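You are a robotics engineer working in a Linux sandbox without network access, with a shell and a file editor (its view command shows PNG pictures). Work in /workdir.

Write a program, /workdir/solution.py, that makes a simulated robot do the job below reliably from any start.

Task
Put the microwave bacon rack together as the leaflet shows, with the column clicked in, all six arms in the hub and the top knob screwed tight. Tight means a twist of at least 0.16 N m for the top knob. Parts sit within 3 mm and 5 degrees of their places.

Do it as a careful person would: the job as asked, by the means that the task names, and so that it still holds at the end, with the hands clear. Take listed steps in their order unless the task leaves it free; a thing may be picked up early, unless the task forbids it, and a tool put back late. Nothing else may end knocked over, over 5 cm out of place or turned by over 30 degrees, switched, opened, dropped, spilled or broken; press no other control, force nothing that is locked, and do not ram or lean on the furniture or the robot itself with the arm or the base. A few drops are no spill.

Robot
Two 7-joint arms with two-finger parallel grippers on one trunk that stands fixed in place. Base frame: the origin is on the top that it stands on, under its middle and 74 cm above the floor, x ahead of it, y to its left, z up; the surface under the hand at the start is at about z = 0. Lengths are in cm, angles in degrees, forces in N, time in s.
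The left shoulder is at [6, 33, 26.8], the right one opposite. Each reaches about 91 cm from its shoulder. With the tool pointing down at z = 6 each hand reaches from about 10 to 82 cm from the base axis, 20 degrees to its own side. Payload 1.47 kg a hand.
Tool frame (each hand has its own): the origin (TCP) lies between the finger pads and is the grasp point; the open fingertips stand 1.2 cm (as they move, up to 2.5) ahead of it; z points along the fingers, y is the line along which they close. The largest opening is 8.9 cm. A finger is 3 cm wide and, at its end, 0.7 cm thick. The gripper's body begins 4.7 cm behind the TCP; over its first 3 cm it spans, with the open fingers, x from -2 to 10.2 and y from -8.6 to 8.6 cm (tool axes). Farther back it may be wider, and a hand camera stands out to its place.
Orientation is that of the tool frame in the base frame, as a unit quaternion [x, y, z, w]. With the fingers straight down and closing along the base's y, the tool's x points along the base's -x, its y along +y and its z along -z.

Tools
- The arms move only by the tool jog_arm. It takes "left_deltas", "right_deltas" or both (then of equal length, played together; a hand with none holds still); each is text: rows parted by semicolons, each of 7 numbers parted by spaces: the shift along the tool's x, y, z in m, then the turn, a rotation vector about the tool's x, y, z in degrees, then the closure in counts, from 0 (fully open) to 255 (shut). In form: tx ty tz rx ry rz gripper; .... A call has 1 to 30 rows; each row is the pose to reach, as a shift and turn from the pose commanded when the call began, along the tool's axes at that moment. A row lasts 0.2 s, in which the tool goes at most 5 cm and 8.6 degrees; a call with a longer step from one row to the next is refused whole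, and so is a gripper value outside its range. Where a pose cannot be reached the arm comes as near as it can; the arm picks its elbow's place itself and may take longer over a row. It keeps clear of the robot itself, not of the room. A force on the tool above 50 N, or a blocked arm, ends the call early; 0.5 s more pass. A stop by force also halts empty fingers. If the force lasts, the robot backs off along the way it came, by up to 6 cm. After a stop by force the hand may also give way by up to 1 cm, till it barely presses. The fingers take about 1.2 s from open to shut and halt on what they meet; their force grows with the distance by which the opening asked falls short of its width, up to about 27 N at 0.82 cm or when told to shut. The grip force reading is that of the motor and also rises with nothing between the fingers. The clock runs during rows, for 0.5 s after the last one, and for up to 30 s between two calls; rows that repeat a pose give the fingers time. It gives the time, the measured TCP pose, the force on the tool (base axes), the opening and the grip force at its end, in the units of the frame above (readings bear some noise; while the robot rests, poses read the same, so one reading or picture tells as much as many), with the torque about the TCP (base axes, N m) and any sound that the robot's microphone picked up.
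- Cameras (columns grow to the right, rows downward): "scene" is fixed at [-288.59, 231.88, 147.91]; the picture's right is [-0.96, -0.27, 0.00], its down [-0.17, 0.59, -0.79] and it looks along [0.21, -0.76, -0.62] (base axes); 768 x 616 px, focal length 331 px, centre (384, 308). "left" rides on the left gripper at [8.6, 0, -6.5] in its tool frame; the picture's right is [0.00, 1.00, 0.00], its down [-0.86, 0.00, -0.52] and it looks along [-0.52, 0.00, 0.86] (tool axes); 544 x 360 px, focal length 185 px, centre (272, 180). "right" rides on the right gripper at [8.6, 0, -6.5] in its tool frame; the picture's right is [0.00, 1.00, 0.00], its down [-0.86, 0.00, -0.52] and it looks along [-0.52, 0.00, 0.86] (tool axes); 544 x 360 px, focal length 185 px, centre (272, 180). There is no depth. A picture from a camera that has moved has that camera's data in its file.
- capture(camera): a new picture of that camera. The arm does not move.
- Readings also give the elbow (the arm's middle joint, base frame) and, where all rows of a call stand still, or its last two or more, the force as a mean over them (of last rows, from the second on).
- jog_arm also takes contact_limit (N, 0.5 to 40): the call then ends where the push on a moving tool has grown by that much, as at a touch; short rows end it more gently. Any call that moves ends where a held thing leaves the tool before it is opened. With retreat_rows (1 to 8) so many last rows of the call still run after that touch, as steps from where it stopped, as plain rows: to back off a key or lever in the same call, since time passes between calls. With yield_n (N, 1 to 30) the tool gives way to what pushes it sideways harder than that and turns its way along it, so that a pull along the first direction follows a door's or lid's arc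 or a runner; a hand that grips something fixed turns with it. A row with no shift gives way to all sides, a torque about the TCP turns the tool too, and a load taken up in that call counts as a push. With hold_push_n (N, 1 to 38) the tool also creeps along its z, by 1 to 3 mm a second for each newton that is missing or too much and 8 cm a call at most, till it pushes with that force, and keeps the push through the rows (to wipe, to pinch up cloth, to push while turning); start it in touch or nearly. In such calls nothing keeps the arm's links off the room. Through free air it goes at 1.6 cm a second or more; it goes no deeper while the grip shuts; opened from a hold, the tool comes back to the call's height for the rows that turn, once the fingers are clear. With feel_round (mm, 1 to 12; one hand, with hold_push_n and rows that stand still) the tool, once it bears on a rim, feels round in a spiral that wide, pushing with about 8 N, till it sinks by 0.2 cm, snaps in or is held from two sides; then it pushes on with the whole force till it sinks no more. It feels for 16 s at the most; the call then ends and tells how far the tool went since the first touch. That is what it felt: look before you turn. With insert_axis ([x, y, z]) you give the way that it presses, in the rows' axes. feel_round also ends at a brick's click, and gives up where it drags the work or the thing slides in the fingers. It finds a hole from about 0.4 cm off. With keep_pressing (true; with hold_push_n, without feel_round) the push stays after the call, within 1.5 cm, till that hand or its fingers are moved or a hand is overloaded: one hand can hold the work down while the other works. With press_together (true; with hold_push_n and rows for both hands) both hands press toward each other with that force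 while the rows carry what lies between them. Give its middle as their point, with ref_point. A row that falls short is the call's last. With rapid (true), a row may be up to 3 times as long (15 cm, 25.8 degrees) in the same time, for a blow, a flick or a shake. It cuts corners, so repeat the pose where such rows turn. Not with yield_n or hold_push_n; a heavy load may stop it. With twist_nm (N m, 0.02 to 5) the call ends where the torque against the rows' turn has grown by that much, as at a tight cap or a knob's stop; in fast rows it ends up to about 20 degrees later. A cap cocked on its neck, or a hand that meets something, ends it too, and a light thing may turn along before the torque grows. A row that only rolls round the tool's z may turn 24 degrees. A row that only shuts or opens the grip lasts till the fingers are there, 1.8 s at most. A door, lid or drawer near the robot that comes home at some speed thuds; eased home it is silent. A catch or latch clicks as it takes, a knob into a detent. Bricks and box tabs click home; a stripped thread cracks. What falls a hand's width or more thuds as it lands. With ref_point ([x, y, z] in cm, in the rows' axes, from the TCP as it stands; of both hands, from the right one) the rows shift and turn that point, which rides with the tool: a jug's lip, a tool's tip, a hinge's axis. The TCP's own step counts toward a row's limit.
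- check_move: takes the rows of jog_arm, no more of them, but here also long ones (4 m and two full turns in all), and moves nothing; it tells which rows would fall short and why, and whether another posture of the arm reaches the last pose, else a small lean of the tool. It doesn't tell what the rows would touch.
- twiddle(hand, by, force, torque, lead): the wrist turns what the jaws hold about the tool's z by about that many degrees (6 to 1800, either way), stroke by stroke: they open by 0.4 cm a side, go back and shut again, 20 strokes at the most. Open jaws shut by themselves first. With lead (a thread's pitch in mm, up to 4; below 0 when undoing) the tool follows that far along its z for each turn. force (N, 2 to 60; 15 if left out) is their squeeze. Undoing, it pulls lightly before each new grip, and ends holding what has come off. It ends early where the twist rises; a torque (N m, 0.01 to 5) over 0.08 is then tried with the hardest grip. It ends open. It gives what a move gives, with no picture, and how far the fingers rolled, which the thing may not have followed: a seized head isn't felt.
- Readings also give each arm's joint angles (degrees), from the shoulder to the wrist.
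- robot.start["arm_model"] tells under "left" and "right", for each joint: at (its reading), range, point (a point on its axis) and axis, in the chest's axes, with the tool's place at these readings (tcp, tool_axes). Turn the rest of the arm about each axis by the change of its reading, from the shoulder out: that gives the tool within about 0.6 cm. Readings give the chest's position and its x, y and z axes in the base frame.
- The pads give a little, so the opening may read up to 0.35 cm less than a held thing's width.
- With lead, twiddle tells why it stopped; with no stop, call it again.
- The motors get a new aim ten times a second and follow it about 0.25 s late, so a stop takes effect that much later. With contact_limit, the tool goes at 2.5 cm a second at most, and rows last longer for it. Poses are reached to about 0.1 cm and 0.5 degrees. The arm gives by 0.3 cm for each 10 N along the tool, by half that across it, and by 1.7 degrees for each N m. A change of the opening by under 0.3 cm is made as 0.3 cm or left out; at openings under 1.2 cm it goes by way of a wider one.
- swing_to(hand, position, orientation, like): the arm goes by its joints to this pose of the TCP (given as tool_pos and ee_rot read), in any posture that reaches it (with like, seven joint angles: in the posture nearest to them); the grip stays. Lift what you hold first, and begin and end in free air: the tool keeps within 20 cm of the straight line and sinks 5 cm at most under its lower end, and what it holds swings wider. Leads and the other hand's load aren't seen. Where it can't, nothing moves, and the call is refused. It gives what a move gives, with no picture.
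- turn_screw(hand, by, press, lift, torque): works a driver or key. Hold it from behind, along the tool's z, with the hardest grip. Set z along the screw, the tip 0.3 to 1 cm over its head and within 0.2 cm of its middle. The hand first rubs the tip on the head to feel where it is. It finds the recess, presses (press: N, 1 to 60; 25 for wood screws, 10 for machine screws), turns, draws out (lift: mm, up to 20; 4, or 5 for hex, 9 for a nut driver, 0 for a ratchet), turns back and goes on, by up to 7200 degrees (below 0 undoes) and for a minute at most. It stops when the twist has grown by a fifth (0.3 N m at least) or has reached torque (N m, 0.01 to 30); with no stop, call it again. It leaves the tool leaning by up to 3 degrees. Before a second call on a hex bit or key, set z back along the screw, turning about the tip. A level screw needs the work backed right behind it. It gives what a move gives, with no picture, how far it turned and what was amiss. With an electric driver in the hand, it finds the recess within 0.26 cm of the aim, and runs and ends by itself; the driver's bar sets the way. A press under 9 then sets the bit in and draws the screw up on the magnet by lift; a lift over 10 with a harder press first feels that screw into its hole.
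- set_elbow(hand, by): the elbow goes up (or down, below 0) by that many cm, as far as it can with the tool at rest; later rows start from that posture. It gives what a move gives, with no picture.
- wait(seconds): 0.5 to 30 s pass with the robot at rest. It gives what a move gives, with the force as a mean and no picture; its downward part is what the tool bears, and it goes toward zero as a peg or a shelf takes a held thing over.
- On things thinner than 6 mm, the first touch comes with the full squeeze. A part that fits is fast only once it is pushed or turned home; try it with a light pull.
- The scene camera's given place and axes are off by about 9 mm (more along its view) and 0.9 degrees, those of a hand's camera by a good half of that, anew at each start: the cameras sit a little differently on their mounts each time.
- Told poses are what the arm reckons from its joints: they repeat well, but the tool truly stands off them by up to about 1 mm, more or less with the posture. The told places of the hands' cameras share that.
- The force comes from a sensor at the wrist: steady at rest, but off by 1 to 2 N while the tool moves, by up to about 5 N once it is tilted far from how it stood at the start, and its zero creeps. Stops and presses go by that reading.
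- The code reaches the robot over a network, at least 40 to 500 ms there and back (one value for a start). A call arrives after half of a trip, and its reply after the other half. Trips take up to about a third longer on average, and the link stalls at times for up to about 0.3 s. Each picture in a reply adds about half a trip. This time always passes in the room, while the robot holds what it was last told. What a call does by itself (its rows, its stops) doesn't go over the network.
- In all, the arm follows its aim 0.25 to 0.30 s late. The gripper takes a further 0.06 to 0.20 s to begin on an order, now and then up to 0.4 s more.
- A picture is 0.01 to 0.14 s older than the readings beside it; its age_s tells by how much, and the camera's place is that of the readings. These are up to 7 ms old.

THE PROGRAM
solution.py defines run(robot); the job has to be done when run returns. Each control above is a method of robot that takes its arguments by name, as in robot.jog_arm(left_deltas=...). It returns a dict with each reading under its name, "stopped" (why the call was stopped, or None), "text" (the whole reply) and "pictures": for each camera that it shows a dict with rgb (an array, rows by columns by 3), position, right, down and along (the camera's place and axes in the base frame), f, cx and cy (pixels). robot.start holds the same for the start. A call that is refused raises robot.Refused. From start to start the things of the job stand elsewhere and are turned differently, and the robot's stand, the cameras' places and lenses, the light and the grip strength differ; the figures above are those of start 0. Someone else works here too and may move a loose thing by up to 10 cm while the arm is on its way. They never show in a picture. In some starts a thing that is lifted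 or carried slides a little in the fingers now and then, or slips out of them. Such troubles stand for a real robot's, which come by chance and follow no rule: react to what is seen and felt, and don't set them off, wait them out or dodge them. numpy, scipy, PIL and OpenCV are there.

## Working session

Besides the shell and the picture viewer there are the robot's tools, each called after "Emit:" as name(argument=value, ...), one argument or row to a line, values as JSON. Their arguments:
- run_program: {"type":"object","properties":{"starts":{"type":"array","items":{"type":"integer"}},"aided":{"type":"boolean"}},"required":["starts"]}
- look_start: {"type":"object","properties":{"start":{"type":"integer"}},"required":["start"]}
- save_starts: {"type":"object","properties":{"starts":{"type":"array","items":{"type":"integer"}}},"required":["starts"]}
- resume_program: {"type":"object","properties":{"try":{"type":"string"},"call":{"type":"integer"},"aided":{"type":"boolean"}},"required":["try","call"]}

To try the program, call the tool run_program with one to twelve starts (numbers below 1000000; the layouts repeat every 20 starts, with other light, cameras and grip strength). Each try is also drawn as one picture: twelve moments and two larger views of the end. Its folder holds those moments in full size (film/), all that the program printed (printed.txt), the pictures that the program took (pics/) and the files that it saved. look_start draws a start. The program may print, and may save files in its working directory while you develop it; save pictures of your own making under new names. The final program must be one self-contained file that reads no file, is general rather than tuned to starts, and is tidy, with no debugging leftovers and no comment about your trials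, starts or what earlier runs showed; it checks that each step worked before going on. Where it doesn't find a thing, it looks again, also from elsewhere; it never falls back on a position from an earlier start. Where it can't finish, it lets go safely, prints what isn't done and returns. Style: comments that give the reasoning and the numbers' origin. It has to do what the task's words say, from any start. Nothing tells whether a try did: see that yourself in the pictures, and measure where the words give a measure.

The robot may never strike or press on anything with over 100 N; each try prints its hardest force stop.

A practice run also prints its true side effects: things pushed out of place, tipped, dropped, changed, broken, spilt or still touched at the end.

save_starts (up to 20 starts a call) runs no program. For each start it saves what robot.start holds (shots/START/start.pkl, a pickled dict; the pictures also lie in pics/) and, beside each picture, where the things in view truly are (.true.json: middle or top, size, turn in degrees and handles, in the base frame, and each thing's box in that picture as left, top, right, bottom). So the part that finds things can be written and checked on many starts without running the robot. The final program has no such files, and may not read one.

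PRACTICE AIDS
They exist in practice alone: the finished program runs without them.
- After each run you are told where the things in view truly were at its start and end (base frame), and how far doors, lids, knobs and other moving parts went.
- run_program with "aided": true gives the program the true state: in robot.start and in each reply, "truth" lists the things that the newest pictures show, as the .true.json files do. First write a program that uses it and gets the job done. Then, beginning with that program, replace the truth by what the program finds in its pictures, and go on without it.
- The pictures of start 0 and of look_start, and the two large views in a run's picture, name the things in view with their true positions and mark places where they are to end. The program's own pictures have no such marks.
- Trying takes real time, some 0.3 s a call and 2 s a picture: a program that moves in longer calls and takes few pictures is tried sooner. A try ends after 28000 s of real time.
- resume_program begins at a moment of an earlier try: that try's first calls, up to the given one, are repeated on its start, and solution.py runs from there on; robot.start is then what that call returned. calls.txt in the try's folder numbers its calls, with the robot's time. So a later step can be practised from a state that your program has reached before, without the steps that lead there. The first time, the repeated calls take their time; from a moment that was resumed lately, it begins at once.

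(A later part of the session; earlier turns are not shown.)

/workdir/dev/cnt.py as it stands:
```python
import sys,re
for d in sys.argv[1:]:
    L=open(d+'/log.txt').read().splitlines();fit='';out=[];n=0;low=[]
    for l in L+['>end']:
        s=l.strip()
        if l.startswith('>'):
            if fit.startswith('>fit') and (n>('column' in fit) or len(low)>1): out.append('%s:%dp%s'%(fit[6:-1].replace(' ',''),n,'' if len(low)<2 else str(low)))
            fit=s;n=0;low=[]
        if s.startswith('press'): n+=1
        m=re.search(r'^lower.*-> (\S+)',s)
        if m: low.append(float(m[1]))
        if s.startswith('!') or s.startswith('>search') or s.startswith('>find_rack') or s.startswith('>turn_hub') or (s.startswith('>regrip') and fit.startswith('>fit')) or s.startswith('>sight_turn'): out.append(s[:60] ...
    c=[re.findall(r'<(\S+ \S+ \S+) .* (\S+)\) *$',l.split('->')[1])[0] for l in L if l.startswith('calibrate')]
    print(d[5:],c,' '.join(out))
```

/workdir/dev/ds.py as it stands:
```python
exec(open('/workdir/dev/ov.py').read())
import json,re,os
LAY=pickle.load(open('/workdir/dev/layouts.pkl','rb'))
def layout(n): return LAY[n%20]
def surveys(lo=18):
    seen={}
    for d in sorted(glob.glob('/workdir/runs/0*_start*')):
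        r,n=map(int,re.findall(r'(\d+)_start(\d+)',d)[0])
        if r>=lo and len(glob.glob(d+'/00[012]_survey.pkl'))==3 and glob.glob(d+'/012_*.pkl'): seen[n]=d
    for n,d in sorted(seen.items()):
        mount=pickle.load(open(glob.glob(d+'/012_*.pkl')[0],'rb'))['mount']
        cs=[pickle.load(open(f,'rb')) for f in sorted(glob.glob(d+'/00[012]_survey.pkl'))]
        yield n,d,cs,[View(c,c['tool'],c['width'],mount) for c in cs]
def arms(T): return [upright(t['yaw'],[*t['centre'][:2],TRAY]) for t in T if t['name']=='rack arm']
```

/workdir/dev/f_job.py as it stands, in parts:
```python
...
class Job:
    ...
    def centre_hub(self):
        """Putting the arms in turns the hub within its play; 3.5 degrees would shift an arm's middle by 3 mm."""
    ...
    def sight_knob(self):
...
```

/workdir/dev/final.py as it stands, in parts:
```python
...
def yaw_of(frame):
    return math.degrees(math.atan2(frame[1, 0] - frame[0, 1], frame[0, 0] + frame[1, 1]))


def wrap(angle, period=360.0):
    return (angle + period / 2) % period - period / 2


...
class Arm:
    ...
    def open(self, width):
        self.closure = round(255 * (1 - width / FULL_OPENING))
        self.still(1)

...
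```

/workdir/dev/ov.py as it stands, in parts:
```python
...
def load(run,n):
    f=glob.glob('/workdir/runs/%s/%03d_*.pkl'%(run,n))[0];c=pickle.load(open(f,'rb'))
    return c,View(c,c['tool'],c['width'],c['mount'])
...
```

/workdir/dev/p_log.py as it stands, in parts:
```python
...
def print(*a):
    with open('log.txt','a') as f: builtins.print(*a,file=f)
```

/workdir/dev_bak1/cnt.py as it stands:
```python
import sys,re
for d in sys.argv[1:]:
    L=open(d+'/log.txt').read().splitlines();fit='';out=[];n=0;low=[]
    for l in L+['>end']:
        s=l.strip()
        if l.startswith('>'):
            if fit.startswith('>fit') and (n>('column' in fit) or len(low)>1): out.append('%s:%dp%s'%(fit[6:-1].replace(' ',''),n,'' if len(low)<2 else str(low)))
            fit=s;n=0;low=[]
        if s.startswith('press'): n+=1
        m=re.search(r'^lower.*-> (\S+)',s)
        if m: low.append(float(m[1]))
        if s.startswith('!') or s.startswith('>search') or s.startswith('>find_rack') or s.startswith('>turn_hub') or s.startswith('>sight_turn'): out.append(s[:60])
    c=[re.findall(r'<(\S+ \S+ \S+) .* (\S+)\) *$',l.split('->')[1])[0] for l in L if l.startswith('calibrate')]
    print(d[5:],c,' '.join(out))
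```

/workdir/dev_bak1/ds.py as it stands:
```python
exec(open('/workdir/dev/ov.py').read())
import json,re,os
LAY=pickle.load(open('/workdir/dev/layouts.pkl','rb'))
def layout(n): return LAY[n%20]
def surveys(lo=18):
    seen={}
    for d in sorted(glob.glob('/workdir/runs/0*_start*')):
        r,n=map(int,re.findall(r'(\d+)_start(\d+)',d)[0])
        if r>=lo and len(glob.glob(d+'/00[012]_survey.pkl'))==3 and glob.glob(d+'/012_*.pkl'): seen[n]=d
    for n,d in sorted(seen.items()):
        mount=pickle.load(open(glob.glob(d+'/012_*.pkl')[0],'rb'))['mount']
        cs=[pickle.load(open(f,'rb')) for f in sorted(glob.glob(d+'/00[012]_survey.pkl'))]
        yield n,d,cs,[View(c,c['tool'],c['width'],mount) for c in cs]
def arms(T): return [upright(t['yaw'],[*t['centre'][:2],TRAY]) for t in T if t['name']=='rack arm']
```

Emit:
run_program(
  starts=[43,56,58,59,61,62,63,64,65,66,67,68],
  aided=true,
)

```text
start 43: the program ran to its end; ended at 804 s after 472 calls; force stops 0; side effects: none; picture: runs/028_start43/film.png
truly, at the start (base frame, cm): drip dish middle [31.5, 20.4, 1.5], turned -82.0 degrees; round grate middle [30.5, 53.4, 1.6], turned -91.0 degrees; rack hub middle [24.7, 39.5, 2.2], turned -91.0 degrees; rack arm middle [38.2, -17.7, 2.1], turned -82.0 degrees; rack arm middle [34.2, -18.3, 2.1], turned -82.0 degrees; rack arm middle [30.3, -18.9, 2.1], turned -82.0 degrees; rack arm middle [26.3, -19.5, 2.1], turned -82.0 degrees; rack arm middle [22.4, -20.1, 2.1], turned -82.0 degrees; splatter shield middle [26.2, -5.0, 2.5], turned -82.0 degrees; rack column middle [35.2, 38.7, 10.4], turned -91.0 degrees; bacon rack leaflet middle [54.9, 23.5, 13.3], turned -87.0 degrees; second bacon rack tray middle [26.9, -9.6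, 1.0], turned -82.0 degrees
truly, at the end (base frame, cm): drip dish middle [31.8, 20.0, 1.5], turned -90.0 degrees; round grate middle [31.8, 19.9, 2.0], turned -152.0 degrees; rack hub middle [31.9, 20.0, 15.8], turned -152.0 degrees; rack arm middle [27.7, 22.5, 16.0], turned 148.0 degrees; rack arm middle [32.0, 24.9, 16.0], turned 88.0 degrees; rack arm middle [36.2, 22.3, 16.0], turned 28.0 degrees; rack arm middle [27.5, 17.6, 16.0], turned -152.0 degrees; rack arm middle [36.0, 17.3, 16.0], turned -32.0 degrees; rack arm middle [31.7, 15.0, 16.0], turned -92.0 degrees; splatter shield middle [31.8, 19.9, 17.6], turned -54.0 degrees; rack column middle [31.8, 20.0, 10.8], turned -151.0 degrees; top knob middle [31.8, 20.0, 21.1], turned 159.0 degrees; bacon rack leaflet middle [54.9, 23.5, 13.3], turned -87.0 degrees; first bacon rack tray middle [26.8, 48.3, 1.3], turned -91.0 degrees; second bacon rack tray middle [26.9, -9.6, 1.0], turned -82.0 degrees
The rack is together and the knob is tight.
VERDICT gra 0.10/0.0/t0 col 0.00/0.0/t0 hub 0.10/0.0/t0 shi 0.10/0.0/t0 kno 0.00/0.0/t0 | 6 arms off 0.25 tilt 3 | hub yaw [-2.0]

start 56: the program ran to its end; ended at 710 s after 497 calls; force stops 0; side effects: none; picture: runs/028_start56/film.png
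truly, at the start (base frame, cm): drip dish middle [26.8, 24.9, 1.5], turned 157.0 degrees; round grate middle [36.1, 58.7, 1.7], turned -90.0 degrees; rack hub middle [30.5, 44.7, 2.2], turned -90.0 degrees; rack arm middle [41.9, -14.2, 2.1], turned -85.0 degrees; rack arm middle [37.9, -14.5, 2.1], turned -85.0 degrees; rack arm middle [33.9, -14.9, 2.1], turned -85.0 degrees; rack arm middle [29.9, -15.2, 2.1], turned -85.0 degrees; rack arm middle [26.0, -15.5, 2.1], turned -85.0 degrees; splatter shield middle [30.7, -0.8, 2.5], turned -85.0 degrees; rack column middle [41.0, 44.0, 10.4], turned -90.0 degrees; top knob middle [23.3, 51.5, 1.8], turned -90.0 degrees; bacon rack leaflet middle [58.8, 29.5, 13.3], turned -96.0 degrees; second bacon rack tray middle [31.1, -5.4, 1.0], turned -85.0 degrees
truly, at the end (base frame, cm): drip dish middle [26.9, 24.9, 1.5], turned 157.0 degrees; round grate middle [26.9, 25.0, 2.0], turned -143.0 degrees; rack hub middle [26.9, 25.0, 15.8], turned -143.0 degrees; rack arm middle [22.3, 26.9, 16.0], turned 157.0 degrees; rack arm middle [30.8, 27.9, 16.0], turned 37.0 degrees; rack arm middle [31.4, 23.0, 16.0], turned -23.0 degrees; rack arm middle [27.4, 20.1, 16.0], turned -83.0 degrees; rack arm middle [22.9, 22.0, 16.0], turned -143.0 degrees; rack arm middle [26.3, 29.9, 16.0], turned 97.0 degrees; splatter shield middle [26.9, 25.0, 17.6], turned -54.0 degrees; rack column middle [26.9, 24.9, 10.8], turned -83.0 degrees; top knob middle [26.9, 24.9, 21.1], turned 166.0 degrees; bacon rack leaflet middle [58.8, 29.5, 13.3], turned -96.0 degrees; first bacon rack tray middle [32.5, 53.5, 1.3], turned -90.0 degrees; second bacon rack tray middle [31.1, -5.4, 1.0], turned -85.0 degrees
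The rack is together and the knob is tight.
VERDICT gra 0.10/0.0/t0 col 0.00/0.0/t0 hub 0.10/0.0/t0 shi 0.10/0.0/t0 kno 0.00/0.0/t0 | 6 arms off 0.14 tilt 3 | hub yaw [0.0]

start 58: the program ran to its end; ended at 780 s after 446 calls; force stops 0; side effects: none; picture: runs/028_start58/film.png
truly, at the start (base frame, cm): drip dish middle [30.6, 24.5, 1.5], turned -56.0 degrees; round grate middle [36.1, 58.7, 1.7], turned -90.0 degrees; rack hub middle [30.5, 44.7, 2.2], turned -90.0 degrees; rack arm middle [42.3, -20.0, 2.1], turned -99.0 degrees; rack arm middle [38.3, -19.4, 2.1], turned -99.0 degrees; rack arm middle [34.4, -18.7, 2.1], turned -99.0 degrees; rack arm middle [30.4, -18.1, 2.1], turned -99.0 degrees; rack arm middle [26.5, -17.5, 2.1], turned -99.0 degrees; splatter shield middle [34.7, -4.3, 2.5], turned -99.0 degrees; rack column middle [41.0, 44.0, 10.4], turned -90.0 degrees; bacon rack leaflet middle [58.8, 32.5, 13.3], turned -89.0 degrees; second bacon rack tray middle [33.9, -8.8, 1.0], turned -99.0 degrees; first bacon rack tray middle [32.5, 53.5, 1.3], turned -90.0 degrees
truly, at the end (base frame, cm): drip dish middle [30.7, 24.5, 1.5], turned -56.0 degrees; round grate middle [30.8, 24.5, 2.0], turned -146.0 degrees; rack hub middle [30.7, 24.5, 15.8], turned -116.0 degrees; rack arm middle [32.8, 29.0, 16.0], turned 64.0 degrees; rack arm middle [25.8, 24.2, 16.0], turned -176.0 degrees; rack arm middle [35.6, 24.9, 16.0], turned 4.0 degrees; rack arm middle [33.4, 20.4, 16.0], turned -56.0 degrees; rack arm middle [28.5, 20.1, 16.0], turned -116.0 degrees; rack arm middle [27.9, 28.6, 16.0], turned 124.0 degrees; splatter shield middle [30.7, 24.5, 17.6], turned -66.0 degrees; rack column middle [30.7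, 24.5, 10.8], turned -117.0 degrees; top knob middle [30.7, 24.5, 21.1], turned 177.0 degrees; bacon rack leaflet middle [58.8, 32.5, 13.3], turned -89.0 degrees; first bacon rack tray middle [32.4, 53.5, 1.3], turned -90.0 degrees
The rack is together and the knob is tight.
VERDICT gra 0.10/0.0/t0 col 0.00/0.0/t0 hub 0.00/0.0/t0 shi 0.00/0.0/t0 kno 0.00/0.0/t0 | 6 arms off 0.11 tilt 3 | hub yaw [0.0]

start 59: the program ran to its end; ended at 671 s after 456 calls; force stops 0; side effects: none; picture: runs/028_start59/film.png
truly, at the start (base frame, cm): drip dish middle [22.4, 18.1, 1.5], turned 79.0 degrees; round grate middle [31.8, 52.4, 1.6], turned -94.0 degrees; rack hub middle [25.3, 38.8, 2.2], turned -94.0 degrees; rack arm middle [36.5, -19.7, 2.1], turned -91.0 degrees; rack arm middle [32.5, -19.7, 2.1], turned -91.0 degrees; rack arm middle [28.5, -19.6, 2.1], turned -91.0 degrees; rack arm middle [24.5, -19.6, 2.1], turned -91.0 degrees; rack arm middle [20.5, -19.5, 2.1], turned -91.0 degrees; splatter shield middle [26.6, -5.3, 2.5], turned -91.0 degrees; rack column middle [35.7, 37.3, 10.4], turned -94.0 degrees; bacon rack leaflet middle [54.7, 19.2, 13.3], turned -91.0 degrees; second bacon rack tray middle [26.6, -9.9, 1.0], turned -91.0 degrees
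truly, at the end (base frame, cm): drip dish middle [22.5, 18.0, 1.5], turned 79.0 degrees; round grate middle [22.5, 17.9, 2.0], turned -161.0 degrees; rack hub middle [22.5, 18.0, 15.8], turned -161.0 degrees; rack arm middle [27.2, 19.6, 16.0], turned 19.0 degrees; rack arm middle [26.3, 14.8, 16.0], turned -41.0 degrees; rack arm middle [23.5, 22.9, 16.0], turned 79.0 degrees; rack arm middle [17.9, 16.4, 16.0], turned -161.0 degrees; rack arm middle [21.6, 13.2, 16.0], turned -101.0 degrees; rack arm middle [18.8, 21.2, 16.0], turned 139.0 degrees; splatter shield middle [22.5, 18.1, 17.6], turned -71.0 degrees; top knob middle [22.5, 18.0, 21.1], turned 149.0 degrees; bacon rack leaflet middle [54.7, 19.2, 13.3], turned -91.0 degrees; second bacon rack tray middle [26.6, -9.9, 1.0], turned -91.0 degrees; first bacon rack tray middle [27.9, 47.4, 1.3], turned -94.0 degrees
The rack is together and the knob is tight.
VERDICT gra 0.10/0.0/t0 col 0.00/0.0/t0 hub 0.00/0.0/t0 shi 0.10/0.0/t0 kno 0.00/0.0/t0 | 6 arms off 0.11 tilt 3 | hub yaw [0.0]

start 61: the program ran to its end; ended at 733 s after 481 calls; force stops 0; side effects: none; picture: runs/028_start61/film.png
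truly, at the start (base frame, cm): drip dish middle [33.2, 19.9, 1.5], turned -81.0 degrees; round grate middle [31.1, 53.7, 1.7], turned -90.0 degrees; rack hub middle [25.5, 39.7, 2.2], turned -90.0 degrees; rack arm middle [36.7, -18.5, 2.1], turned -81.0 degrees; rack arm middle [32.8, -19.2, 2.1], turned -81.0 degrees; rack arm middle [28.8, -19.8, 2.1], turned -81.0 degrees; rack arm middle [24.9, -20.4, 2.1], turned -81.0 degrees; rack arm middle [20.9, -21.1, 2.1], turned -81.0 degrees; rack arm middle [17.0, -21.7, 2.1], turned -81.0 degrees; splatter shield middle [24.5, -6.0, 2.5], turned -81.0 degrees; rack column middle [36.0, 39.0, 10.4], turned -90.0 degrees; top knob middle [18.3, 46.5, 1.8], turned -90.0 degrees; second bacon rack tray middle [25.3, -10.6, 1.0], turned -81.0 degrees; bacon rack leaflet middle [56.4, 31.5, 13.3], turned -90.0 degrees
truly, at the end (base frame, cm): drip dish middle [33.3, 19.9, 1.5], turned -81.0 degrees; round grate middle [33.4, 19.8, 2.0], turned -142.0 degrees; rack hub middle [33.2, 19.9, 15.8], turned -143.0 degrees; rack arm middle [37.8, 18.0, 16.0], turned -23.0 degrees; rack arm middle [29.3, 16.9, 16.0], turned -143.0 degrees; rack arm middle [28.7, 21.8, 16.0], turned 157.0 degrees; rack arm middle [37.2, 22.9, 16.0], turned 37.0 degrees; rack arm middle [32.6, 24.8, 16.0], turned 97.0 degrees; rack arm middle [33.9, 15.0, 16.0], turned -83.0 degrees; splatter shield middle [33.2, 19.9, 17.6], turned -42.0 degrees; rack column middle [33.3, 19.9, 10.8], turned -141.0 degrees; top knob middle [33.3, 19.9, 21.1], turned 172.0 degrees; bacon rack leaflet middle [56.4, 31.5, 13.3], turned -90.0 degrees; first bacon rack tray middle [27.5, 48.5, 1.3], turned -90.0 degrees; second bacon rack tray middle [25.3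, -10.6, 1.0], turned -81.0 degrees
The rack is together and the knob is tight.
VERDICT gra 0.14/0.0/t0 col 0.00/0.0/t0 hub 0.10/0.0/t0 shi 0.10/0.0/t0 kno 0.00/0.0/t0 | 6 arms off 0.21 tilt 3 | hub yaw [-2.0]

start 62: the program ran to its end; ended at 716 s after 453 calls; force stops 0; side effects: none; picture: runs/028_start62/film.png
truly, at the start (base frame, cm): drip dish middle [36.5, 19.9, 1.5], turned 0.0 degrees; round grate middle [36.1, 53.7, 1.7], turned -90.0 degrees; rack hub middle [30.5, 39.7, 2.2], turned -90.0 degrees; rack arm middle [42.9, -18.7, 2.1], turned -94.0 degrees; rack arm middle [38.9, -18.5, 2.1], turned -94.0 degrees; rack arm middle [35.0, -18.2, 2.1], turned -94.0 degrees; rack arm middle [31.0, -18.0, 2.1], turned -94.0 degrees; rack arm middle [27.0, -17.7, 2.1], turned -94.0 degrees; rack arm middle [23.0, -17.5, 2.1], turned -94.0 degrees; splatter shield middle [33.9, -3.8, 2.5], turned -94.0 degrees; rack column middle [41.0, 39.0, 10.4], turned -90.0 degrees; top knob middle [23.3, 46.5, 1.8], turned -90.0 degrees; second bacon rack tray middle [33.6, -8.4, 1.0], turned -94.0 degrees; bacon rack leaflet middle [60.8, 20.7, 13.3], turned -89.0 degrees
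truly, at the end (base frame, cm): drip dish middle [36.6, 19.9, 1.5], turned 0.0 degrees; round grate middle [36.5, 19.9, 2.0], turned -150.0 degrees; rack hub middle [36.6, 19.9, 15.8], turned -120.0 degrees; rack arm middle [34.1, 24.2, 16.0], turned 120.0 degrees; rack arm middle [41.5, 19.9, 16.0], turned 0.0 degrees; rack arm middle [31.7, 19.9, 16.0], turned -180.0 degrees; rack arm middle [39.1, 24.2, 16.0], turned 60.0 degrees; rack arm middle [39.1, 15.6, 16.0], turned -60.0 degrees; rack arm middle [34.1, 15.6, 16.0], turned -120.0 degrees; splatter shield middle [36.5, 19.9, 17.6], turned -62.0 degrees; rack column middle [36.6, 19.9, 10.8], turned -119.0 degrees; top knob middle [36.6, 19.9, 21.1], turned -174.0 degrees; bacon rack leaflet middle [60.8, 20.7, 13.3], turned -89.0 degrees; first bacon rack tray middle [32.4, 48.5, 1.3], turned -90.0 degrees; second bacon rack tray middle [33.6, -8.4, 1.0], turned -94.0 degrees
The rack is together and the knob is tight.
VERDICT gra 0.10/0.0/t0 col 0.00/0.0/t0 hub 0.00/0.0/t0 shi 0.10/0.0/t0 kno 0.00/0.0/t0 | 6 arms off 0.08 tilt 3 | hub yaw [0.0]

start 63: the program ran to its end; ended at 687 s after 478 calls; force stops 0; side effects: none; picture: runs/028_start63/film.png
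truly, at the start (base frame, cm): drip dish middle [31.5, 20.4, 1.5], turned -82.0 degrees; round grate middle [30.5, 53.4, 1.6], turned -91.0 degrees; rack hub middle [24.7, 39.5, 2.2], turned -91.0 degrees; rack arm middle [38.2, -17.7, 2.1], turned -82.0 degrees; rack arm middle [34.2, -18.3, 2.1], turned -82.0 degrees; rack arm middle [30.3, -18.9, 2.1], turned -82.0 degrees; rack arm middle [26.3, -19.5, 2.1], turned -82.0 degrees; rack arm middle [22.4, -20.1, 2.1], turned -82.0 degrees; rack arm middle [18.4, -20.7, 2.1], turned -82.0 degrees; splatter shield middle [26.2, -5.0, 2.5], turned -82.0 degrees; rack column middle [35.2, 38.7, 10.4], turned -91.0 degrees; top knob middle [17.6, 46.4, 1.8], turned -91.0 degrees; second bacon rack tray middle [26.9, -9.6, 1.0], turned -82.0 degrees; bacon rack leaflet middle [54.9, 23.5, 13.3], turned -87.0 degrees
truly, at the end (base frame, cm): drip dish middle [31.6, 20.4, 1.5], turned -82.0 degrees; round grate middle [31.6, 20.4, 2.0], turned -143.0 degrees; rack hub middle [31.5, 20.5, 15.8], turned -142.0 degrees; rack arm middle [36.1, 18.6, 16.0], turned -22.0 degrees; rack arm middle [32.2, 15.6, 16.0], turned -82.0 degrees; rack arm middle [30.9, 25.3, 16.0], turned 98.0 degrees; rack arm middle [27.0, 22.4, 16.0], turned 158.0 degrees; rack arm middle [27.6, 17.5, 16.0], turned -142.0 degrees; rack arm middle [35.4, 23.5, 16.0], turned 38.0 degrees; splatter shield middle [31.5, 20.5, 17.6], turned -46.0 degrees; rack column middle [31.6, 20.4, 10.8], turned -142.0 degrees; top knob middle [31.6, 20.4, 21.1], turned 165.0 degrees; bacon rack leaflet middle [54.9, 23.5, 13.3], turned -87.0 degrees; first bacon rack tray middle [26.8, 48.3, 1.3], turned -91.0 degrees; second bacon rack tray middle [26.9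, -9.6, 1.0], turned -82.0 degrees
The rack is together and the knob is tight.
VERDICT gra 0.00/0.0/t0 col 0.00/0.0/t0 hub 0.14/0.0/t0 shi 0.14/0.0/t0 kno 0.00/0.0/t0 | 6 arms off 0.18 tilt 3 | hub yaw [0.0]

start 64: the program ran to its end; ended at 852 s after 511 calls; force stops 0; side effects: none; picture: runs/028_start64/film.png
truly, at the start (base frame, cm): drip dish middle [26.5, 24.6, 1.5], turned 104.0 degrees; round grate middle [36.1, 58.7, 1.7], turned -90.0 degrees; rack hub middle [30.5, 44.7, 2.2], turned -90.0 degrees; rack arm middle [43.1, -16.9, 2.1], turned -85.0 degrees; rack arm middle [39.1, -17.2, 2.1], turned -85.0 degrees; rack arm middle [35.1, -17.5, 2.1], turned -85.0 degrees; rack arm middle [31.1, -17.8, 2.1], turned -85.0 degrees; rack arm middle [27.1, -18.1, 2.1], turned -85.0 degrees; splatter shield middle [32.0, -3.4, 2.5], turned -85.0 degrees; rack column middle [41.0, 44.0, 10.4], turned -90.0 degrees; top knob middle [23.3, 51.5, 1.8], turned -90.0 degrees; second bacon rack tray middle [32.3, -8.0, 1.0], turned -85.0 degrees; bacon rack leaflet middle [61.0, 36.5, 13.3], turned -92.0 degrees; first bacon rack tray middle [32.5, 53.5, 1.3], turned -90.0 degrees
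truly, at the end (base frame, cm): drip dish middle [26.6, 24.6, 1.5], turned 104.0 degrees; round grate middle [26.7, 24.5, 2.0], turned -167.0 degrees; rack hub middle [26.6, 24.7, 15.8], turned -138.0 degrees; rack arm middle [30.2, 28.0, 16.0], turned 42.0 degrees; rack arm middle [31.3, 23.1, 16.0], turned -18.0 degrees; rack arm middle [21.9, 26.2, 16.0], turned 162.0 degrees; rack arm middle [27.6, 19.8, 16.0], turned -78.0 degrees; rack arm middle [22.9, 21.4, 16.0], turned -138.0 degrees; rack arm middle [25.6, 29.5, 16.0], turned 102.0 degrees; splatter shield middle [26.6, 24.7, 17.6], turned -54.0 degrees; rack column middle [26.6, 24.6, 10.8], turned -138.0 degrees; top knob middle [26.6, 24.6, 21.1], turned 168.0 degrees; first bacon rack tray middle [32.5, 53.5, 1.3], turned -90.0 degrees; bacon rack leaflet middle [61.0, 36.5, 13.3], turned -92.0 degrees; second bacon rack tray middle [32.3, -8.0, 1.0], turned -85.0 degrees
The rack is together and the knob is tight.
VERDICT gra 0.14/0.0/t0 col 0.00/0.0/t0 hub 0.10/0.0/t0 shi 0.10/0.0/t0 kno 0.00/0.0/t0 | 6 arms off 0.27 tilt 3 | hub yaw [-2.0]

start 65: the program ran to its end; ended at 698 s after 455 calls; force stops 0; side effects: none; picture: runs/028_start65/film.png
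truly, at the start (base frame, cm): drip dish middle [23.9, 24.8, 1.5], turned -76.0 degrees; round grate middle [26.1, 58.7, 1.7], turned -90.0 degrees; rack arm middle [33.6, -13.2, 2.1], turned -85.0 degrees; rack arm middle [29.6, -13.6, 2.1], turned -85.0 degrees; splatter shield middle [22.3, 0.1, 2.5], turned -85.0 degrees; rack column middle [31.0, 44.0, 10.4], turned -90.0 degrees; bacon rack leaflet middle [50.3, 24.9, 13.3], turned -91.0 degrees; second bacon rack tray middle [22.7, -4.5, 1.0], turned -85.0 degrees; first bacon rack tray middle [22.5, 53.5, 1.3], turned -90.0 degrees
truly, at the end (base frame, cm): drip dish middle [24.0, 24.8, 1.5], turned -76.0 degrees; round grate middle [24.0, 24.7, 2.0], turned -166.0 degrees; rack hub middle [24.0, 24.8, 15.8], turned -136.0 degrees; rack arm middle [28.8, 23.5, 16.0], turned -16.0 degrees; rack arm middle [22.8, 29.6, 16.0], turned 104.0 degrees; rack arm middle [19.3, 26.1, 16.0], turned 164.0 degrees; rack arm middle [20.5, 21.4, 16.0], turned -136.0 degrees; rack arm middle [27.6, 28.3, 16.0], turned 44.0 degrees; rack arm middle [25.3, 20.1, 16.0], turned -76.0 degrees; splatter shield middle [24.0, 24.9, 17.6], turned -46.0 degrees; rack column middle [24.0, 24.8, 10.8], turned -136.0 degrees; top knob middle [24.0, 24.8, 21.1], turned 151.0 degrees; bacon rack leaflet middle [50.3, 24.9, 13.3], turned -91.0 degrees; first bacon rack tray middle [22.5, 53.5, 1.3], turned -90.0 degrees; second bacon rack tray middle [22.7, -4.5, 1.0], turned -85.0 degrees
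The rack is together and the knob is tight.
VERDICT gra 0.10/0.0/t0 col 0.00/0.0/t0 hub 0.00/0.0/t0 shi 0.10/0.0/t0 kno 0.00/0.0/t0 | 6 arms off 0.13 tilt 3 | hub yaw [0.0]

start 66: the program ran to its end; ended at 697 s after 472 calls; force stops 0; side effects: none; picture: runs/028_start66/film.png
truly, at the start (base frame, cm): drip dish middle [36.6, 22.9, 1.5], turned 170.0 degrees; round grate middle [36.6, 55.3, 1.6], turned -91.0 degrees; rack arm middle [40.6, -16.1, 2.1], turned -82.0 degrees; rack arm middle [36.7, -16.7, 2.1], turned -82.0 degrees; rack arm middle [32.7, -17.2, 2.1], turned -82.0 degrees; rack arm middle [28.7, -17.8, 2.1], turned -82.0 degrees; splatter shield middle [28.6, -3.4, 2.5], turned -82.0 degrees; rack column middle [41.3, 40.5, 10.4], turned -91.0 degrees; bacon rack leaflet middle [60.9, 30.4, 13.3], turned -91.0 degrees; second bacon rack tray middle [29.3, -7.9, 1.0], turned -82.0 degrees; first bacon rack tray middle [32.9, 50.1, 1.3], turned -91.0 degrees
truly, at the end (base frame, cm): drip dish middle [36.6, 22.8, 1.5], turned 169.0 degrees; round grate middle [36.6, 22.8, 2.0], turned -131.0 degrees; rack hub middle [36.7, 22.8, 15.8], turned -131.0 degrees; rack arm middle [38.2, 18.2, 16.0], turned -71.0 degrees; rack arm middle [41.5, 21.9, 16.0], turned -11.0 degrees; rack arm middle [35.1, 27.5, 16.0], turned 109.0 degrees; rack arm middle [33.4, 19.1, 16.0], turned -131.0 degrees; rack arm middle [31.8, 23.8, 16.0], turned 169.0 degrees; rack arm middle [39.9, 26.5, 16.0], turned 49.0 degrees; splatter shield middle [36.6, 22.9, 17.6], turned -47.0 degrees; rack column middle [36.6, 22.8, 10.8], turned -130.0 degrees; top knob middle [36.6, 22.8, 21.1], turned -173.0 degrees; bacon rack leaflet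 middle [60.9, 30.4, 13.3], turned -91.0 degrees; first bacon rack tray middle [32.9, 50.1, 1.3], turned -91.0 degrees; second bacon rack tray middle [29.3, -7.9, 1.0], turned -82.0 degrees
The rack is together and the knob is tight.
VERDICT gra 0.00/0.0/t0 col 0.00/0.0/t0 hub 0.10/0.0/t0 shi 0.10/0.0/t0 kno 0.00/0.0/t0 | 6 arms off 0.12 tilt 3 | hub yaw [0.0]

start 67: the program ran to its end; ended at 715 s after 466 calls; force stops 0; side effects: none; picture: runs/028_start67/film.png
truly, at the start (base frame, cm): drip dish middle [36.2, 22.7, 1.5], turned -176.0 degrees; round grate middle [34.6, 56.1, 1.6], turned -83.0 degrees; rack hub middle [30.7, 41.5, 2.1], turned -83.0 degrees; rack arm middle [40.2, -18.1, 2.1], turned -103.0 degrees; rack arm middle [36.3, -17.2, 2.1], turned -103.0 degrees; rack arm middle [32.4, -16.3, 2.1], turned -103.0 degrees; rack arm middle [28.5, -15.4, 2.1], turned -103.0 degrees; rack arm middle [24.6, -14.5, 2.1], turned -103.0 degrees; rack arm middle [20.7, -13.6, 2.1], turned -103.0 degrees; splatter shield middle [33.7, -1.9, 2.5], turned -103.0 degrees; rack column middle [41.2, 42.1, 10.4], turned -83.0 degrees; bacon rack leaflet middle [60.0, 24.9, 13.3], turned -90.0 degrees; second bacon rack tray middle [32.6, -6.4, 1.0], turned -103.0 degrees; first bacon rack tray middle [31.6, 50.5, 1.3], turned -83.0 degrees
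truly, at the end (base frame, cm): drip dish middle [36.3, 22.6, 1.5], turned -176.0 degrees; round grate middle [36.3, 22.7, 2.0], turned -146.0 degrees; rack hub middle [36.3, 22.6, 15.8], turned -117.0 degrees; rack arm middle [33.6, 26.8, 16.0], turned 123.0 degrees; rack arm middle [41.2, 22.8, 16.0], turned 3.0 degrees; rack arm middle [31.3, 22.4, 16.0], turned -177.0 degrees; rack arm middle [34.0, 18.2, 16.0], turned -117.0 degrees; rack arm middle [38.9, 18.5, 16.0], turned -57.0 degrees; rack arm middle [38.5, 27.0, 16.0], turned 63.0 degrees; splatter shield middle [36.3, 22.6, 17.6], turned -71.0 degrees; rack column middle [36.3, 22.6, 10.8], turned -117.0 degrees; top knob middle [36.3, 22.6, 21.1], turned -170.0 degrees; bacon rack leaflet middle [60.0, 24.9, 13.3], turned -90.0 degrees; first bacon rack tray middle [31.6, 50.5, 1.3], turned -83.0 degrees; second bacon rack tray middle [32.6, -6.4, 1.0], turned -103.0 degrees
The rack is together and the knob is tight.
VERDICT gra 0.10/0.0/t0 col 0.00/0.0/t0 hub 0.00/0.0/t0 shi 0.00/0.0/t0 kno 0.00/0.0/t0 | 6 arms off 0.18 tilt 3 | hub yaw [-1.0]

start 68: the program ran to its end; ended at 800 s after 546 calls; force stops 0; side effects: none; picture: runs/028_start68/film.png
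truly, at the start (base frame, cm): drip dish middle [30.0, 22.7, 1.5], turned -90.0 degrees; round grate middle [31.1, 53.7, 1.7], turned -90.0 degrees; rack hub middle [25.5, 39.7, 2.2], turned -90.0 degrees; rack arm middle [38.7, -20.4, 2.1], turned -82.0 degrees; rack arm middle [34.7, -20.9, 2.1], turned -82.0 degrees; rack arm middle [30.8, -21.4, 2.1], turned -82.0 degrees; splatter shield middle [26.9, -7.5, 2.5], turned -82.0 degrees; rack column middle [36.0, 39.0, 10.4], turned -90.0 degrees; bacon rack leaflet middle [56.0, 23.2, 13.3], turned -92.0 degrees; second bacon rack tray middle [27.5, -12.1, 1.0], turned -82.0 degrees
truly, at the end (base frame, cm): drip dish middle [30.1, 22.7, 1.5], turned -90.0 degrees; round grate middle [30.1, 22.8, 2.0], turned -150.0 degrees; rack hub middle [30.1, 22.7, 15.8], turned -151.0 degrees; rack arm middle [34.3, 20.2, 16.0], turned -31.0 degrees; rack arm middle [30.1, 27.6, 16.0], turned 89.0 degrees; rack arm middle [25.8, 20.3, 16.0], turned -151.0 degrees; rack arm middle [25.8, 25.2, 16.0], turned 149.0 degrees; rack arm middle [34.4, 25.1, 16.0], turned 29.0 degrees; rack arm middle [30.0, 17.8, 16.0], turned -91.0 degrees; splatter shield middle [30.1, 22.7, 17.6], turned -52.0 degrees; rack column middle [30.1, 22.7, 10.8], turned -90.0 degrees; top knob middle [30.1, 22.7, 21.1], turned 174.0 degrees; bacon rack leaflet middle [56.0, 23.2, 13.3], turned -92.0 degrees; first bacon rack tray middle [27.4, 48.5, 1.3], turned -90.0 degrees
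The rack is together and the knob is tight.
VERDICT gra 0.10/0.0/t0 col 0.00/0.0/t0 hub 0.00/0.0/t0 shi 0.00/0.0/t0 kno 0.00/0.0/t0 | 6 arms off 0.10 tilt 3 | hub yaw [-1.0]
```

```bash
cd /workdir && python dev/cnt.py runs/028_start*
```

```text
028_start43 [('-0.50 -0.36 -1.37', '0.49')] hub:1p arm2:1p >turn_hub (<27.12 22.41 14.26 y154.0 t3.0>)
028_start56 [('0.13 -0.49 -0.06', '0.89')] !line_up Lost('the hub has left the fingers') >search (hub ()) >turn_hub (<22.27 26.98 14.26 y155.8 t3.0>)
028_start58 [('0.33 -0.27 -0.44', '0.79')] hub:1p arm4:1p
028_start59 [('0.12 -0.21 -0.04', '0.86')] hub:1p >turn_hub (<18.74 21.33 14.26 y138.6 t3.0>)
028_start61 [('0.09 0.02 -0.54', '0.89')] arm2:1p >turn_hub (<28.71 21.85 14.26 y156.3 t3.0>)
028_start62 [('0.13 0.08 -0.16', '0.94')] arm3:1p
028_start63 [('-0.11 0.31 0.22', '0.87')] >regrip (arm <32.49 15.61 14.57 y-78.2 t3.0>) arm5:1p >turn_hub (<26.83 22.00 14.26 y161.9 t3.0>)
028_start64 [('0.08 -0.28 -0.73', '0.69')] >regrip (arm <21.81 26.07 14.72 y162.0 t3.0>) arm3:2p >regrip (arm <30.20 27.77 14.73 y40.7 t3.0>) arm1:1p >regrip (arm <25.51 29.43 14.63 y101.0 t3.0>) arm2:2p >turn_hub (<21.84 26.06 14.26 y162.0 t3.0>)
028_start65 [('0.12 0.10 0.58', '0.81')] arm0:1p arm3:1p
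028_start66 [('0.42 -0.30 0.42', '0.90')] !take Lost('the hub is no longer at [30.7 41.3]') >search (hub (<30.70 41.35 0.45 y29.1 t0.0>)) arm3:1p
028_start67 [('0.37 -0.81 0.00', '0.77')] >turn_hub (<31.26 22.46 14.26 y-178.4 t3.0>)
028_start68 [('-0.09 -0.85 -0.03', '0.75')] !line_up Lost('the hub has left the fingers') >search (hub ()) !take Lost('the hub is no longer at [25.8 39.4]') >search (hub (<25.79 39.42 0.45 y-27.4 t0.0>)) !line_up Lost('the hub has left the fingers') >search (hub (<25.79 39.42 0.45 y-27.4 t0.0>)) hub:1p arm5:1p
```

```bash
cd /workdir && awk '/>fit \(hub/,/>fit \(arm 0/' runs/028_start68/log.txt | grep -v '^ *pic' | cut -c1-200; grep -E 'inspect \(arm|lower' runs/028_start64/log.txt | cut -c1-150 | sed -n 4,20p
```

```text
>fit (hub)
  measure <25.49 39.70 0.45 y-29.8 t0.0> moved 0.04 0.1 fit 0.95
  measure <25.43 39.66 0.45 y-29.8 t0.0> moved 0.07 0.0 fit 0.87
  measure <25.40 39.67 0.45 y-29.6 t0.0> moved 0.03 0.2 fit 0.84
 take (hub <25.46 39.68 0.45 y-29.9 t0.0>)  -> None <25.64 39.77 5.42 y-161.3 t6.9> F[ 0.1 -0.4  0.7] T0.01 w2.68 
   TEXT stopped in row 5 (left hand): the held thing left the tool; the commanded pose is now the measured one
 !line_up Lost('the hub has left the fingers')
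  measure <30.06 22.68 0.00 y-30.0 t0.0> moved 0.09 0.0 fit 0.91
 inspect (hub 0)  -> (None None) twist 0.0
  measure <30.00 22.71 0.00 y-30.0 t0.0> moved 0.06 0.0 fit 0.93
 inspect (hub 0)  -> (None None) twist 0.0
  measure <30.01 22.69 0.00 y-30.0 t0.0> moved 0.02 0.0 fit 0.83
 inspect (hub 0)  -> (None None) twist 0.0
 >search (hub ())
  find (() hub 1)  -> (<25.79 39.42 0.45 y-27.4 t0.0>) 
  measure <25.77 39.43 0.45 y-27.3 t0.0> moved 0.02 0.1 fit 0.91
  measure <26.86 37.36 0.45 y-39.3 t0.0> moved 2.34 -12.0 fit 0.06
 !take Lost('the hub is no longer at [25.8 39.4]')
 >search (hub (<25.79 39.42 0.45 y-27.4 t0.0>))
  find (() hub 2)  -> (<34.96 42.83 0.45 y-26.3 t0.0>) 
  measure <34.96 42.83 0.45 y-26.1 t0.0> moved 0.01 0.2 fit 0.93
  measure <34.92 42.74 0.45 y-26.0 t0.0> moved 0.10 0.1 fit 0.82
  measure <34.90 42.72 0.45 y-25.7 t0.0> moved 0.02 0.3 fit 0.86
 take (hub <34.96 42.83 0.45 y-26.3 t0.0>)  -> None <34.92 42.75 5.26 y-161.4 t0.0> F[-0.1  0.   0.6] T0.02 w2.68 
   TEXT stopped in row 6 (left hand): the held thing left the tool; the commanded pose is now the measured one
 !line_up Lost('the hub has left the fingers')
  measure <29.97 22.74 0.00 y-30.0 t0.0> moved 0.06 0.0 fit 0.89
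 inspect (hub 0)  -> (None None) twist 0.0
  measure <29.99 22.73 0.00 y-30.0 t0.0> moved 0.02 0.0 fit 0.92
 inspect (hub 0)  -> (None None) twist 0.0
  measure <30.02 22.73 0.00 y-30.0 t0.0> moved 0.03 0.0 fit 0.89
 inspect (hub 0)  -> (None None) twist 0.0
 >search (hub (<25.79 39.42 0.45 y-27.4 t0.0>))
  find (() hub 2)  -> (<34.07 43.81 0.45 y-26.2 t0.0>) 
  measure <34.08 43.78 0.45 y-26.3 t0.0> moved 0.03 -0.1 fit 0.94
  measure <34.03 43.74 0.45 y-26.1 t0.0> moved 0.07 0.1 fit 0.89
  measure <33.99 43.77 0.45 y-26.0 t0.0> moved 0.05 0.2 fit 0.82
 take (hub <34.07 43.81 0.45 y-26.2 t0.0>)  -> None <33.96 43.78 5.19 y-159.4 t0.1> F[ 0.2 -0.4  0.2] T0.02 w2.68 
  in_hand (hub <0.01 0.02 4.74 y-133.4 t0.1>)  -> <0.00 0.01 4.74 y-133.1 t0.1> 
  measure <30.00 22.71 0.00 y-30.0 t0.0> moved 0.03 0.0 fit 0.84
  in_hand (hub <0.01 0.02 4.74 y-133.4 t0.1>)  -> <0.01 0.01 4.74 y-133.1 t0.1> 
  measure <30.00 22.74 0.00 y-30.0 t0.0> moved 0.03 0.0 fit 0.85
 line_up (hub 0)  -> <30.01 22.76 18.79 y136.8 t0.1> <30.00 22.83 25.84 y137.0 t0.3> F[-0.1 -0.3 -0.3] T0.03 w2.68 
  press (6.00 4)  -> None <30.03 22.80 19.74 y136.9 t0.6> F[-3.8  0.   1.4] T0.02 w2.68 
 lower (<30.01 22.76 18.79 y136.8 t0.1>)  -> -0.03 <29.98 22.80 18.76 y136.9 t0.3> F[-0.3  0.   1. ] T0.02 w2.68 STOP
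  measure <30.00 22.68 0.00 y-30.0 t0.0> moved 0.06 0.0 fit 0.81
 inspect (hub 0)  -> (<30.02 22.71 14.16 y-30.0 t0.0> 0.11) twist 0.0
>fit (arm 0)
 lower (<29.78 23.55 18.81 y-17.6 t0.4>)  -> -0.12 <29.79 23.53 18.69 y-17.9 t0.6> F[-0.2 -0.4  1.1] T0.01 w1.00 STOP
 inspect (arm 0)  -> (<31.13 23.03 14.27 y-18.0 t3.0> 0.01) twist -0.5
 lower (<23.04 25.66 18.73 y161.9 t1.9>)  -> 0.15 <23.13 25.60 18.88 y162.1 t1.1> F[ 4.5 -2.2  0.5] T-0.01 w1.00 STOP
 inspect (arm 3)  -> (<21.81 26.07 14.72 y162.0 t3.0> 0.46) twist -0.5
 inspect (arm 3)  -> (<21.91 26.10 14.21 y161.9 t3.0> -0.05) twist -0.6
 lower (<29.14 26.86 18.91 y41.6 t0.6>)  -> -0.06 <29.22 26.89 18.85 y41.4 t0.3> F[-0.9  0.2  1.2] T-0.01 w1.00 STOP
 inspect (arm 1)  -> (<30.20 27.77 14.73 y40.7 t3.0> 0.47) twist -1.7
 inspect (arm 1)  -> (<30.09 27.73 14.29 y41.6 t3.0> 0.03) twist -0.9
 lower (<23.84 22.23 18.79 y-138.5 t0.2>)  -> -0.09 <23.87 22.28 18.70 y-138.8 t0.6> F[-0.3 -0.2  1. ] T0.00 w1.00 STOP
 inspect (arm 4)  -> (<22.84 21.36 14.28 y-138.6 t3.0> 0.02) twist -1.1
 lower (<25.82 28.00 18.88 y101.4 t3.3>)  -> 0.08 <25.87 27.88 18.96 y101.4 t3.3> F[-0.6 -0.4  0.8] T-0.02 w1.00 STOP
 inspect (arm 2)  -> (<25.51 29.43 14.63 y101.0 t3.0> 0.37) twist -1.5
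 inspect (arm 2)  -> (<25.59 29.25 14.32 y101.2 t3.0> 0.06) twist -1.3
 lower (<27.17 21.17 18.85 y-78.9 t0.5>)  -> -0.04 <27.23 21.18 18.81 y-79.1 t0.1> F[-1.   0.   1.4] T-0.01 w1.00 STOP
 inspect (arm 5)  -> (<27.53 19.75 14.28 y-78.1 t3.0> 0.02) twist -0.6
 lower (<26.47 24.61 20.97 y157.7 t0.2>)  -> 0.07 <26.53 24.62 21.04 y157.5 t0.3> F[-0.6 -1.1  0.6] T-0.01 w4.00 STOP
 lower (<26.53 24.62 23.97 y157.8 t0.4>)  -> 0.03 <26.56 24.55 24.00 y158.0 t0.5> F[-0.6 -0.7  0.7] T-0.02 w3.16 STOP
```

```bash
cd /workdir && export OMP_NUM_THREADS=1 OPENBLAS_NUM_THREADS=1; cat > dev/s20.py <<'E'
exec(open('/workdir/dev/ds.py').read())
def st(c):
    T=c['truth'];g=lambda n:[x for x in T if x['name']==n]
    if not g('drip dish') or not g('rack hub') or not g('rack column'): return 'n/a'
    d=g('drip dish')[0];A=g('rack arm')
    return 'dish %4d col %+d hub %+d arms %+.1f'%(d['yaw'],wrap(g('rack column')[0]['yaw']-d['yaw'],60),wrap(g('rack hub')[0]['yaw']-d['yaw'],60),np.mean([wrap(a['yaw']-d['yaw'],60) for a in A]))
for d in sorted(glob.glob(sys.argv[1])):
    F=sorted(glob.glob(d+'/*centre_hub.pkl'));K=sorted(glob.glob(d+'/*sight_knob.pkl'))
    if not F or not K: continue
    cs=[pickle.load(open(f,'rb')) for f in (F[-1],K[0],K[-1])]
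    if not cs[0]['truth']: continue
    dy=[x for x in cs[0]['truth'] if x['name']=='drip dish'][0]['yaw']
    print(d[-11:],len(F),' | '.join(st(c) for c in cs),'| model: rack-dish %+.1f twist %+.1f'%(wrap(yaw_of(cs[1]['rack'])-dy,60),cs[1]['twist']))
E
python dev/s20.py '/workdir/runs/02[78]_start*'
```

```text
027_start50 2 dish   -8 col +0 hub -2 arms -2.0 | dish   -8 col +0 hub -2 arms -2.0 | dish   -8 col +0 hub -2 arms -2.0 | model: rack-dish -1.5 twist -0.2
027_start51 1 dish -104 col -1 hub -1 arms -1.0 | dish -104 col -1 hub -1 arms -1.0 | dish -104 col -1 hub -1 arms -1.0 | model: rack-dish +0.1 twist -0.9
027_start52 2 dish  162 col +0 hub +0 arms -0.3 | dish  162 col +0 hub +0 arms +0.0 | dish  162 col -1 hub -1 arms -1.0 | model: rack-dish +0.5 twist -0.9
027_start53 2 dish  -87 col +0 hub +0 arms +0.0 | dish  -87 col +0 hub +0 arms +0.0 | dish  -87 col +0 hub -1 arms -1.0 | model: rack-dish +0.6 twist -1.0
027_start54 2 dish  159 col +1 hub +1 arms +1.0 | dish  159 col +1 hub +1 arms +1.0 | dish  159 col +1 hub +1 arms +1.0 | model: rack-dish -0.1 twist +0.8
027_start55 1 dish  -84 col -1 hub +0 arms +0.0 | dish  -84 col +0 hub +0 arms +0.0 | dish  -84 col -1 hub +0 arms +0.0 | model: rack-dish +0.7 twist -0.3
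027_start57 1 dish   78 col +0 hub +0 arms +0.0 | dish   78 col +0 hub +0 arms +0.0 | dish   78 col +0 hub +0 arms +0.0 | model: rack-dish +0.5 twist -0.3
027_start59 1 dish   79 col +0 hub +0 arms +0.0 | dish   79 col +0 hub +0 arms +0.0 | dish   79 col -1 hub +0 arms -0.3 | model: rack-dish +0.4 twist -0.8
027_start60 2 dish   82 col +0 hub +0 arms +0.0 | dish   82 col +0 hub +0 arms +0.0 | dish   82 col +0 hub +0 arms +0.0 | model: rack-dish -0.8 twist +1.0
028_start43 2 dish  -82 col -1 hub -2 arms -2.0 | dish  -82 col -1 hub -2 arms -2.0 | dish  -90 col -1 hub -2 arms -2.0 | model: rack-dish -1.3 twist -0.6
028_start56 2 dish  157 col +0 hub +0 arms +0.0 | dish  157 col +0 hub +0 arms +0.0 | dish  157 col +0 hub +0 arms +0.0 | model: rack-dish +0.0 twist -0.2
028_start58 1 dish  -56 col +0 hub +1 arms +1.0 | dish  -56 col +0 hub +0 arms +0.0 | dish  -56 col -1 hub +0 arms +0.0 | model: rack-dish +0.3 twist +0.3
028_start59 2 dish   79 col +0 hub +0 arms +0.0 | dish   79 col +0 hub +0 arms +0.0 | dish   79 col +0 hub +0 arms +0.0 | model: rack-dish +0.9 twist -0.5
028_start61 2 dish  -81 col +0 hub -2 arms -1.7 | dish  -81 col +0 hub -1 arms -1.3 | dish  -81 col +0 hub -2 arms -2.0 | model: rack-dish -0.7 twist -0.7
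028_start62 1 dish    0 col +1 hub +0 arms +0.0 | dish    0 col +1 hub +0 arms +0.0 | dish    0 col +1 hub +0 arms +0.0 | model: rack-dish -0.3 twist +0.3
028_start63 2 dish  -82 col +0 hub +0 arms +0.0 | dish  -82 col +0 hub +0 arms +0.0 | dish  -82 col +0 hub +0 arms +0.0 | model: rack-dish -0.6 twist +0.6
028_start64 2 dish  104 col -2 hub -2 arms -2.0 | dish  104 col -2 hub -2 arms -2.0 | dish  104 col -2 hub -2 arms -2.0 | model: rack-dish -0.9 twist -1.2
028_start65 1 dish  -76 col +0 hub +1 arms +1.0 | dish  -76 col +0 hub +1 arms +1.0 | dish  -76 col +0 hub +0 arms +0.0 | model: rack-dish -0.3 twist +1.0
028_start66 1 dish  170 col +0 hub -1 arms -1.0 | dish  170 col +0 hub -1 arms -1.0 | dish  169 col +1 hub +0 arms +0.0 | model: rack-dish -1.2 twist +0.4
028_start67 2 dish -176 col -1 hub -1 arms -1.0 | dish -176 col -1 hub -1 arms -1.0 | dish -176 col -1 hub -1 arms -1.0 | model: rack-dish -0.1 twist -1.2
028_start68 1 dish  -90 col +0 hub +0 arms -0.3 | dish  -90 col +0 hub -1 arms -0.7 | dish  -90 col +0 hub -1 arms -1.0 | model: rack-dish -0.0 twist -0.4
```

```bash
cd /workdir && export OMP_NUM_THREADS=1 OPENBLAS_NUM_THREADS=1; cat > dev/s21.py <<'E'
exec(open('/workdir/dev/ds.py').read())
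rows=[]
for d in sorted(glob.glob(sys.argv[1])):
    F=sorted(glob.glob(d+'/*centre_hub.pkl'));K=sorted(glob.glob(d+'/*sight_knob.pkl'))
    if not F or not K: continue
    cs=[pickle.load(open(f,'rb')) for f in (glob.glob(d+'/009_*')[0],F[0],K[0])]
    if not cs[0]['truth']: continue
    g=lambda c,n:[x for x in c['truth'] if x['name']==n][0]['yaw']
    d0=g(pickle.load(open(glob.glob(d+'/013_*')[0],'rb')),'drip dish');d1=g(cs[1],'drip dish')
    gr=dict(cs[1]['placed'])['grate']
    r=[wrap(yaw_of(cs[0]['rack'])-d0,60),wrap(yaw_of(cs[1]['rack'])-d0,60),d1-d0,wrap(yaw_of(cs[2]['rack'])-yaw_of(cs[1]['rack']),60),wrap(yaw_of(cs[1]['rack']@gr)-g(cs[1],'round grate'),30),wrap(yaw_of(cs[2]['rack'])-d1,60)]
    rows.append(r);print(d[-11:],np.round(r,1))
print('calib, after sight_turn, dish turned, slip, grate err, final\n',np.mean(rows,0),np.std(rows,0))
E
python dev/s21.py '/workdir/runs/02[78]_start*'
```

```text
027_start50 [-1.5 -0.1  0.  -1.4  1.2 -1.5]
027_start51 [-0.  -1.1  0.   1.1 -1.4  0.1]
027_start52 [ 0.4 -0.7  0.   1.1 -1.3  0.5]
027_start53 [ 0.6 -0.1  0.   0.7 -0.3  0.6]
027_start54 [ 0.   0.2  0.  -0.3  0.2 -0.1]
027_start55 [ 0.7 -0.2  0.   0.9 -1.5  0.7]
027_start57 [0.5 0.3 0.  0.2 0.2 0.5]
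027_start59 [ 0.4 -0.3  0.   0.7 -0.3  0.4]
027_start60 [-0.8  0.5  0.  -1.2  1.3 -0.8]
028_start43 [-1.3 -1.2  0.  -0.2  0.4 -1.3]
028_start56 [ 0.1  0.4  0.  -0.4  0.2  0. ]
028_start58 [ 0.4 -0.7  0.   1.  -1.   0.3]
028_start59 [ 0.7 -0.1  0.   1.  -0.3  0.9]
028_start61 [-0.8 -0.2  0.  -0.6  0.8 -0.7]
028_start62 [-0.4  0.6  0.  -0.9  0.7 -0.3]
028_start63 [-0.7 -0.1  0.  -0.5  0.4 -0.6]
028_start64 [-0.9 -1.5  0.   0.6 -0.8 -0.9]
028_start65 [-0.3 -0.   0.  -0.2  0.3 -0.3]
028_start66 [-1.3  0.1  0.  -1.2  1.1 -1.2]
028_start67 [-0.1  0.   0.  -0.1 -0.  -0.1]
028_start68 [-0.  -0.   0.   0.  -0.2 -0. ]
calib, after sight_turn, dish turned, slip, grate err, final
 [-0.21 -0.2   0.    0.01 -0.01 -0.18] [0.67 0.53 0.   0.81 0.81 0.68]
```

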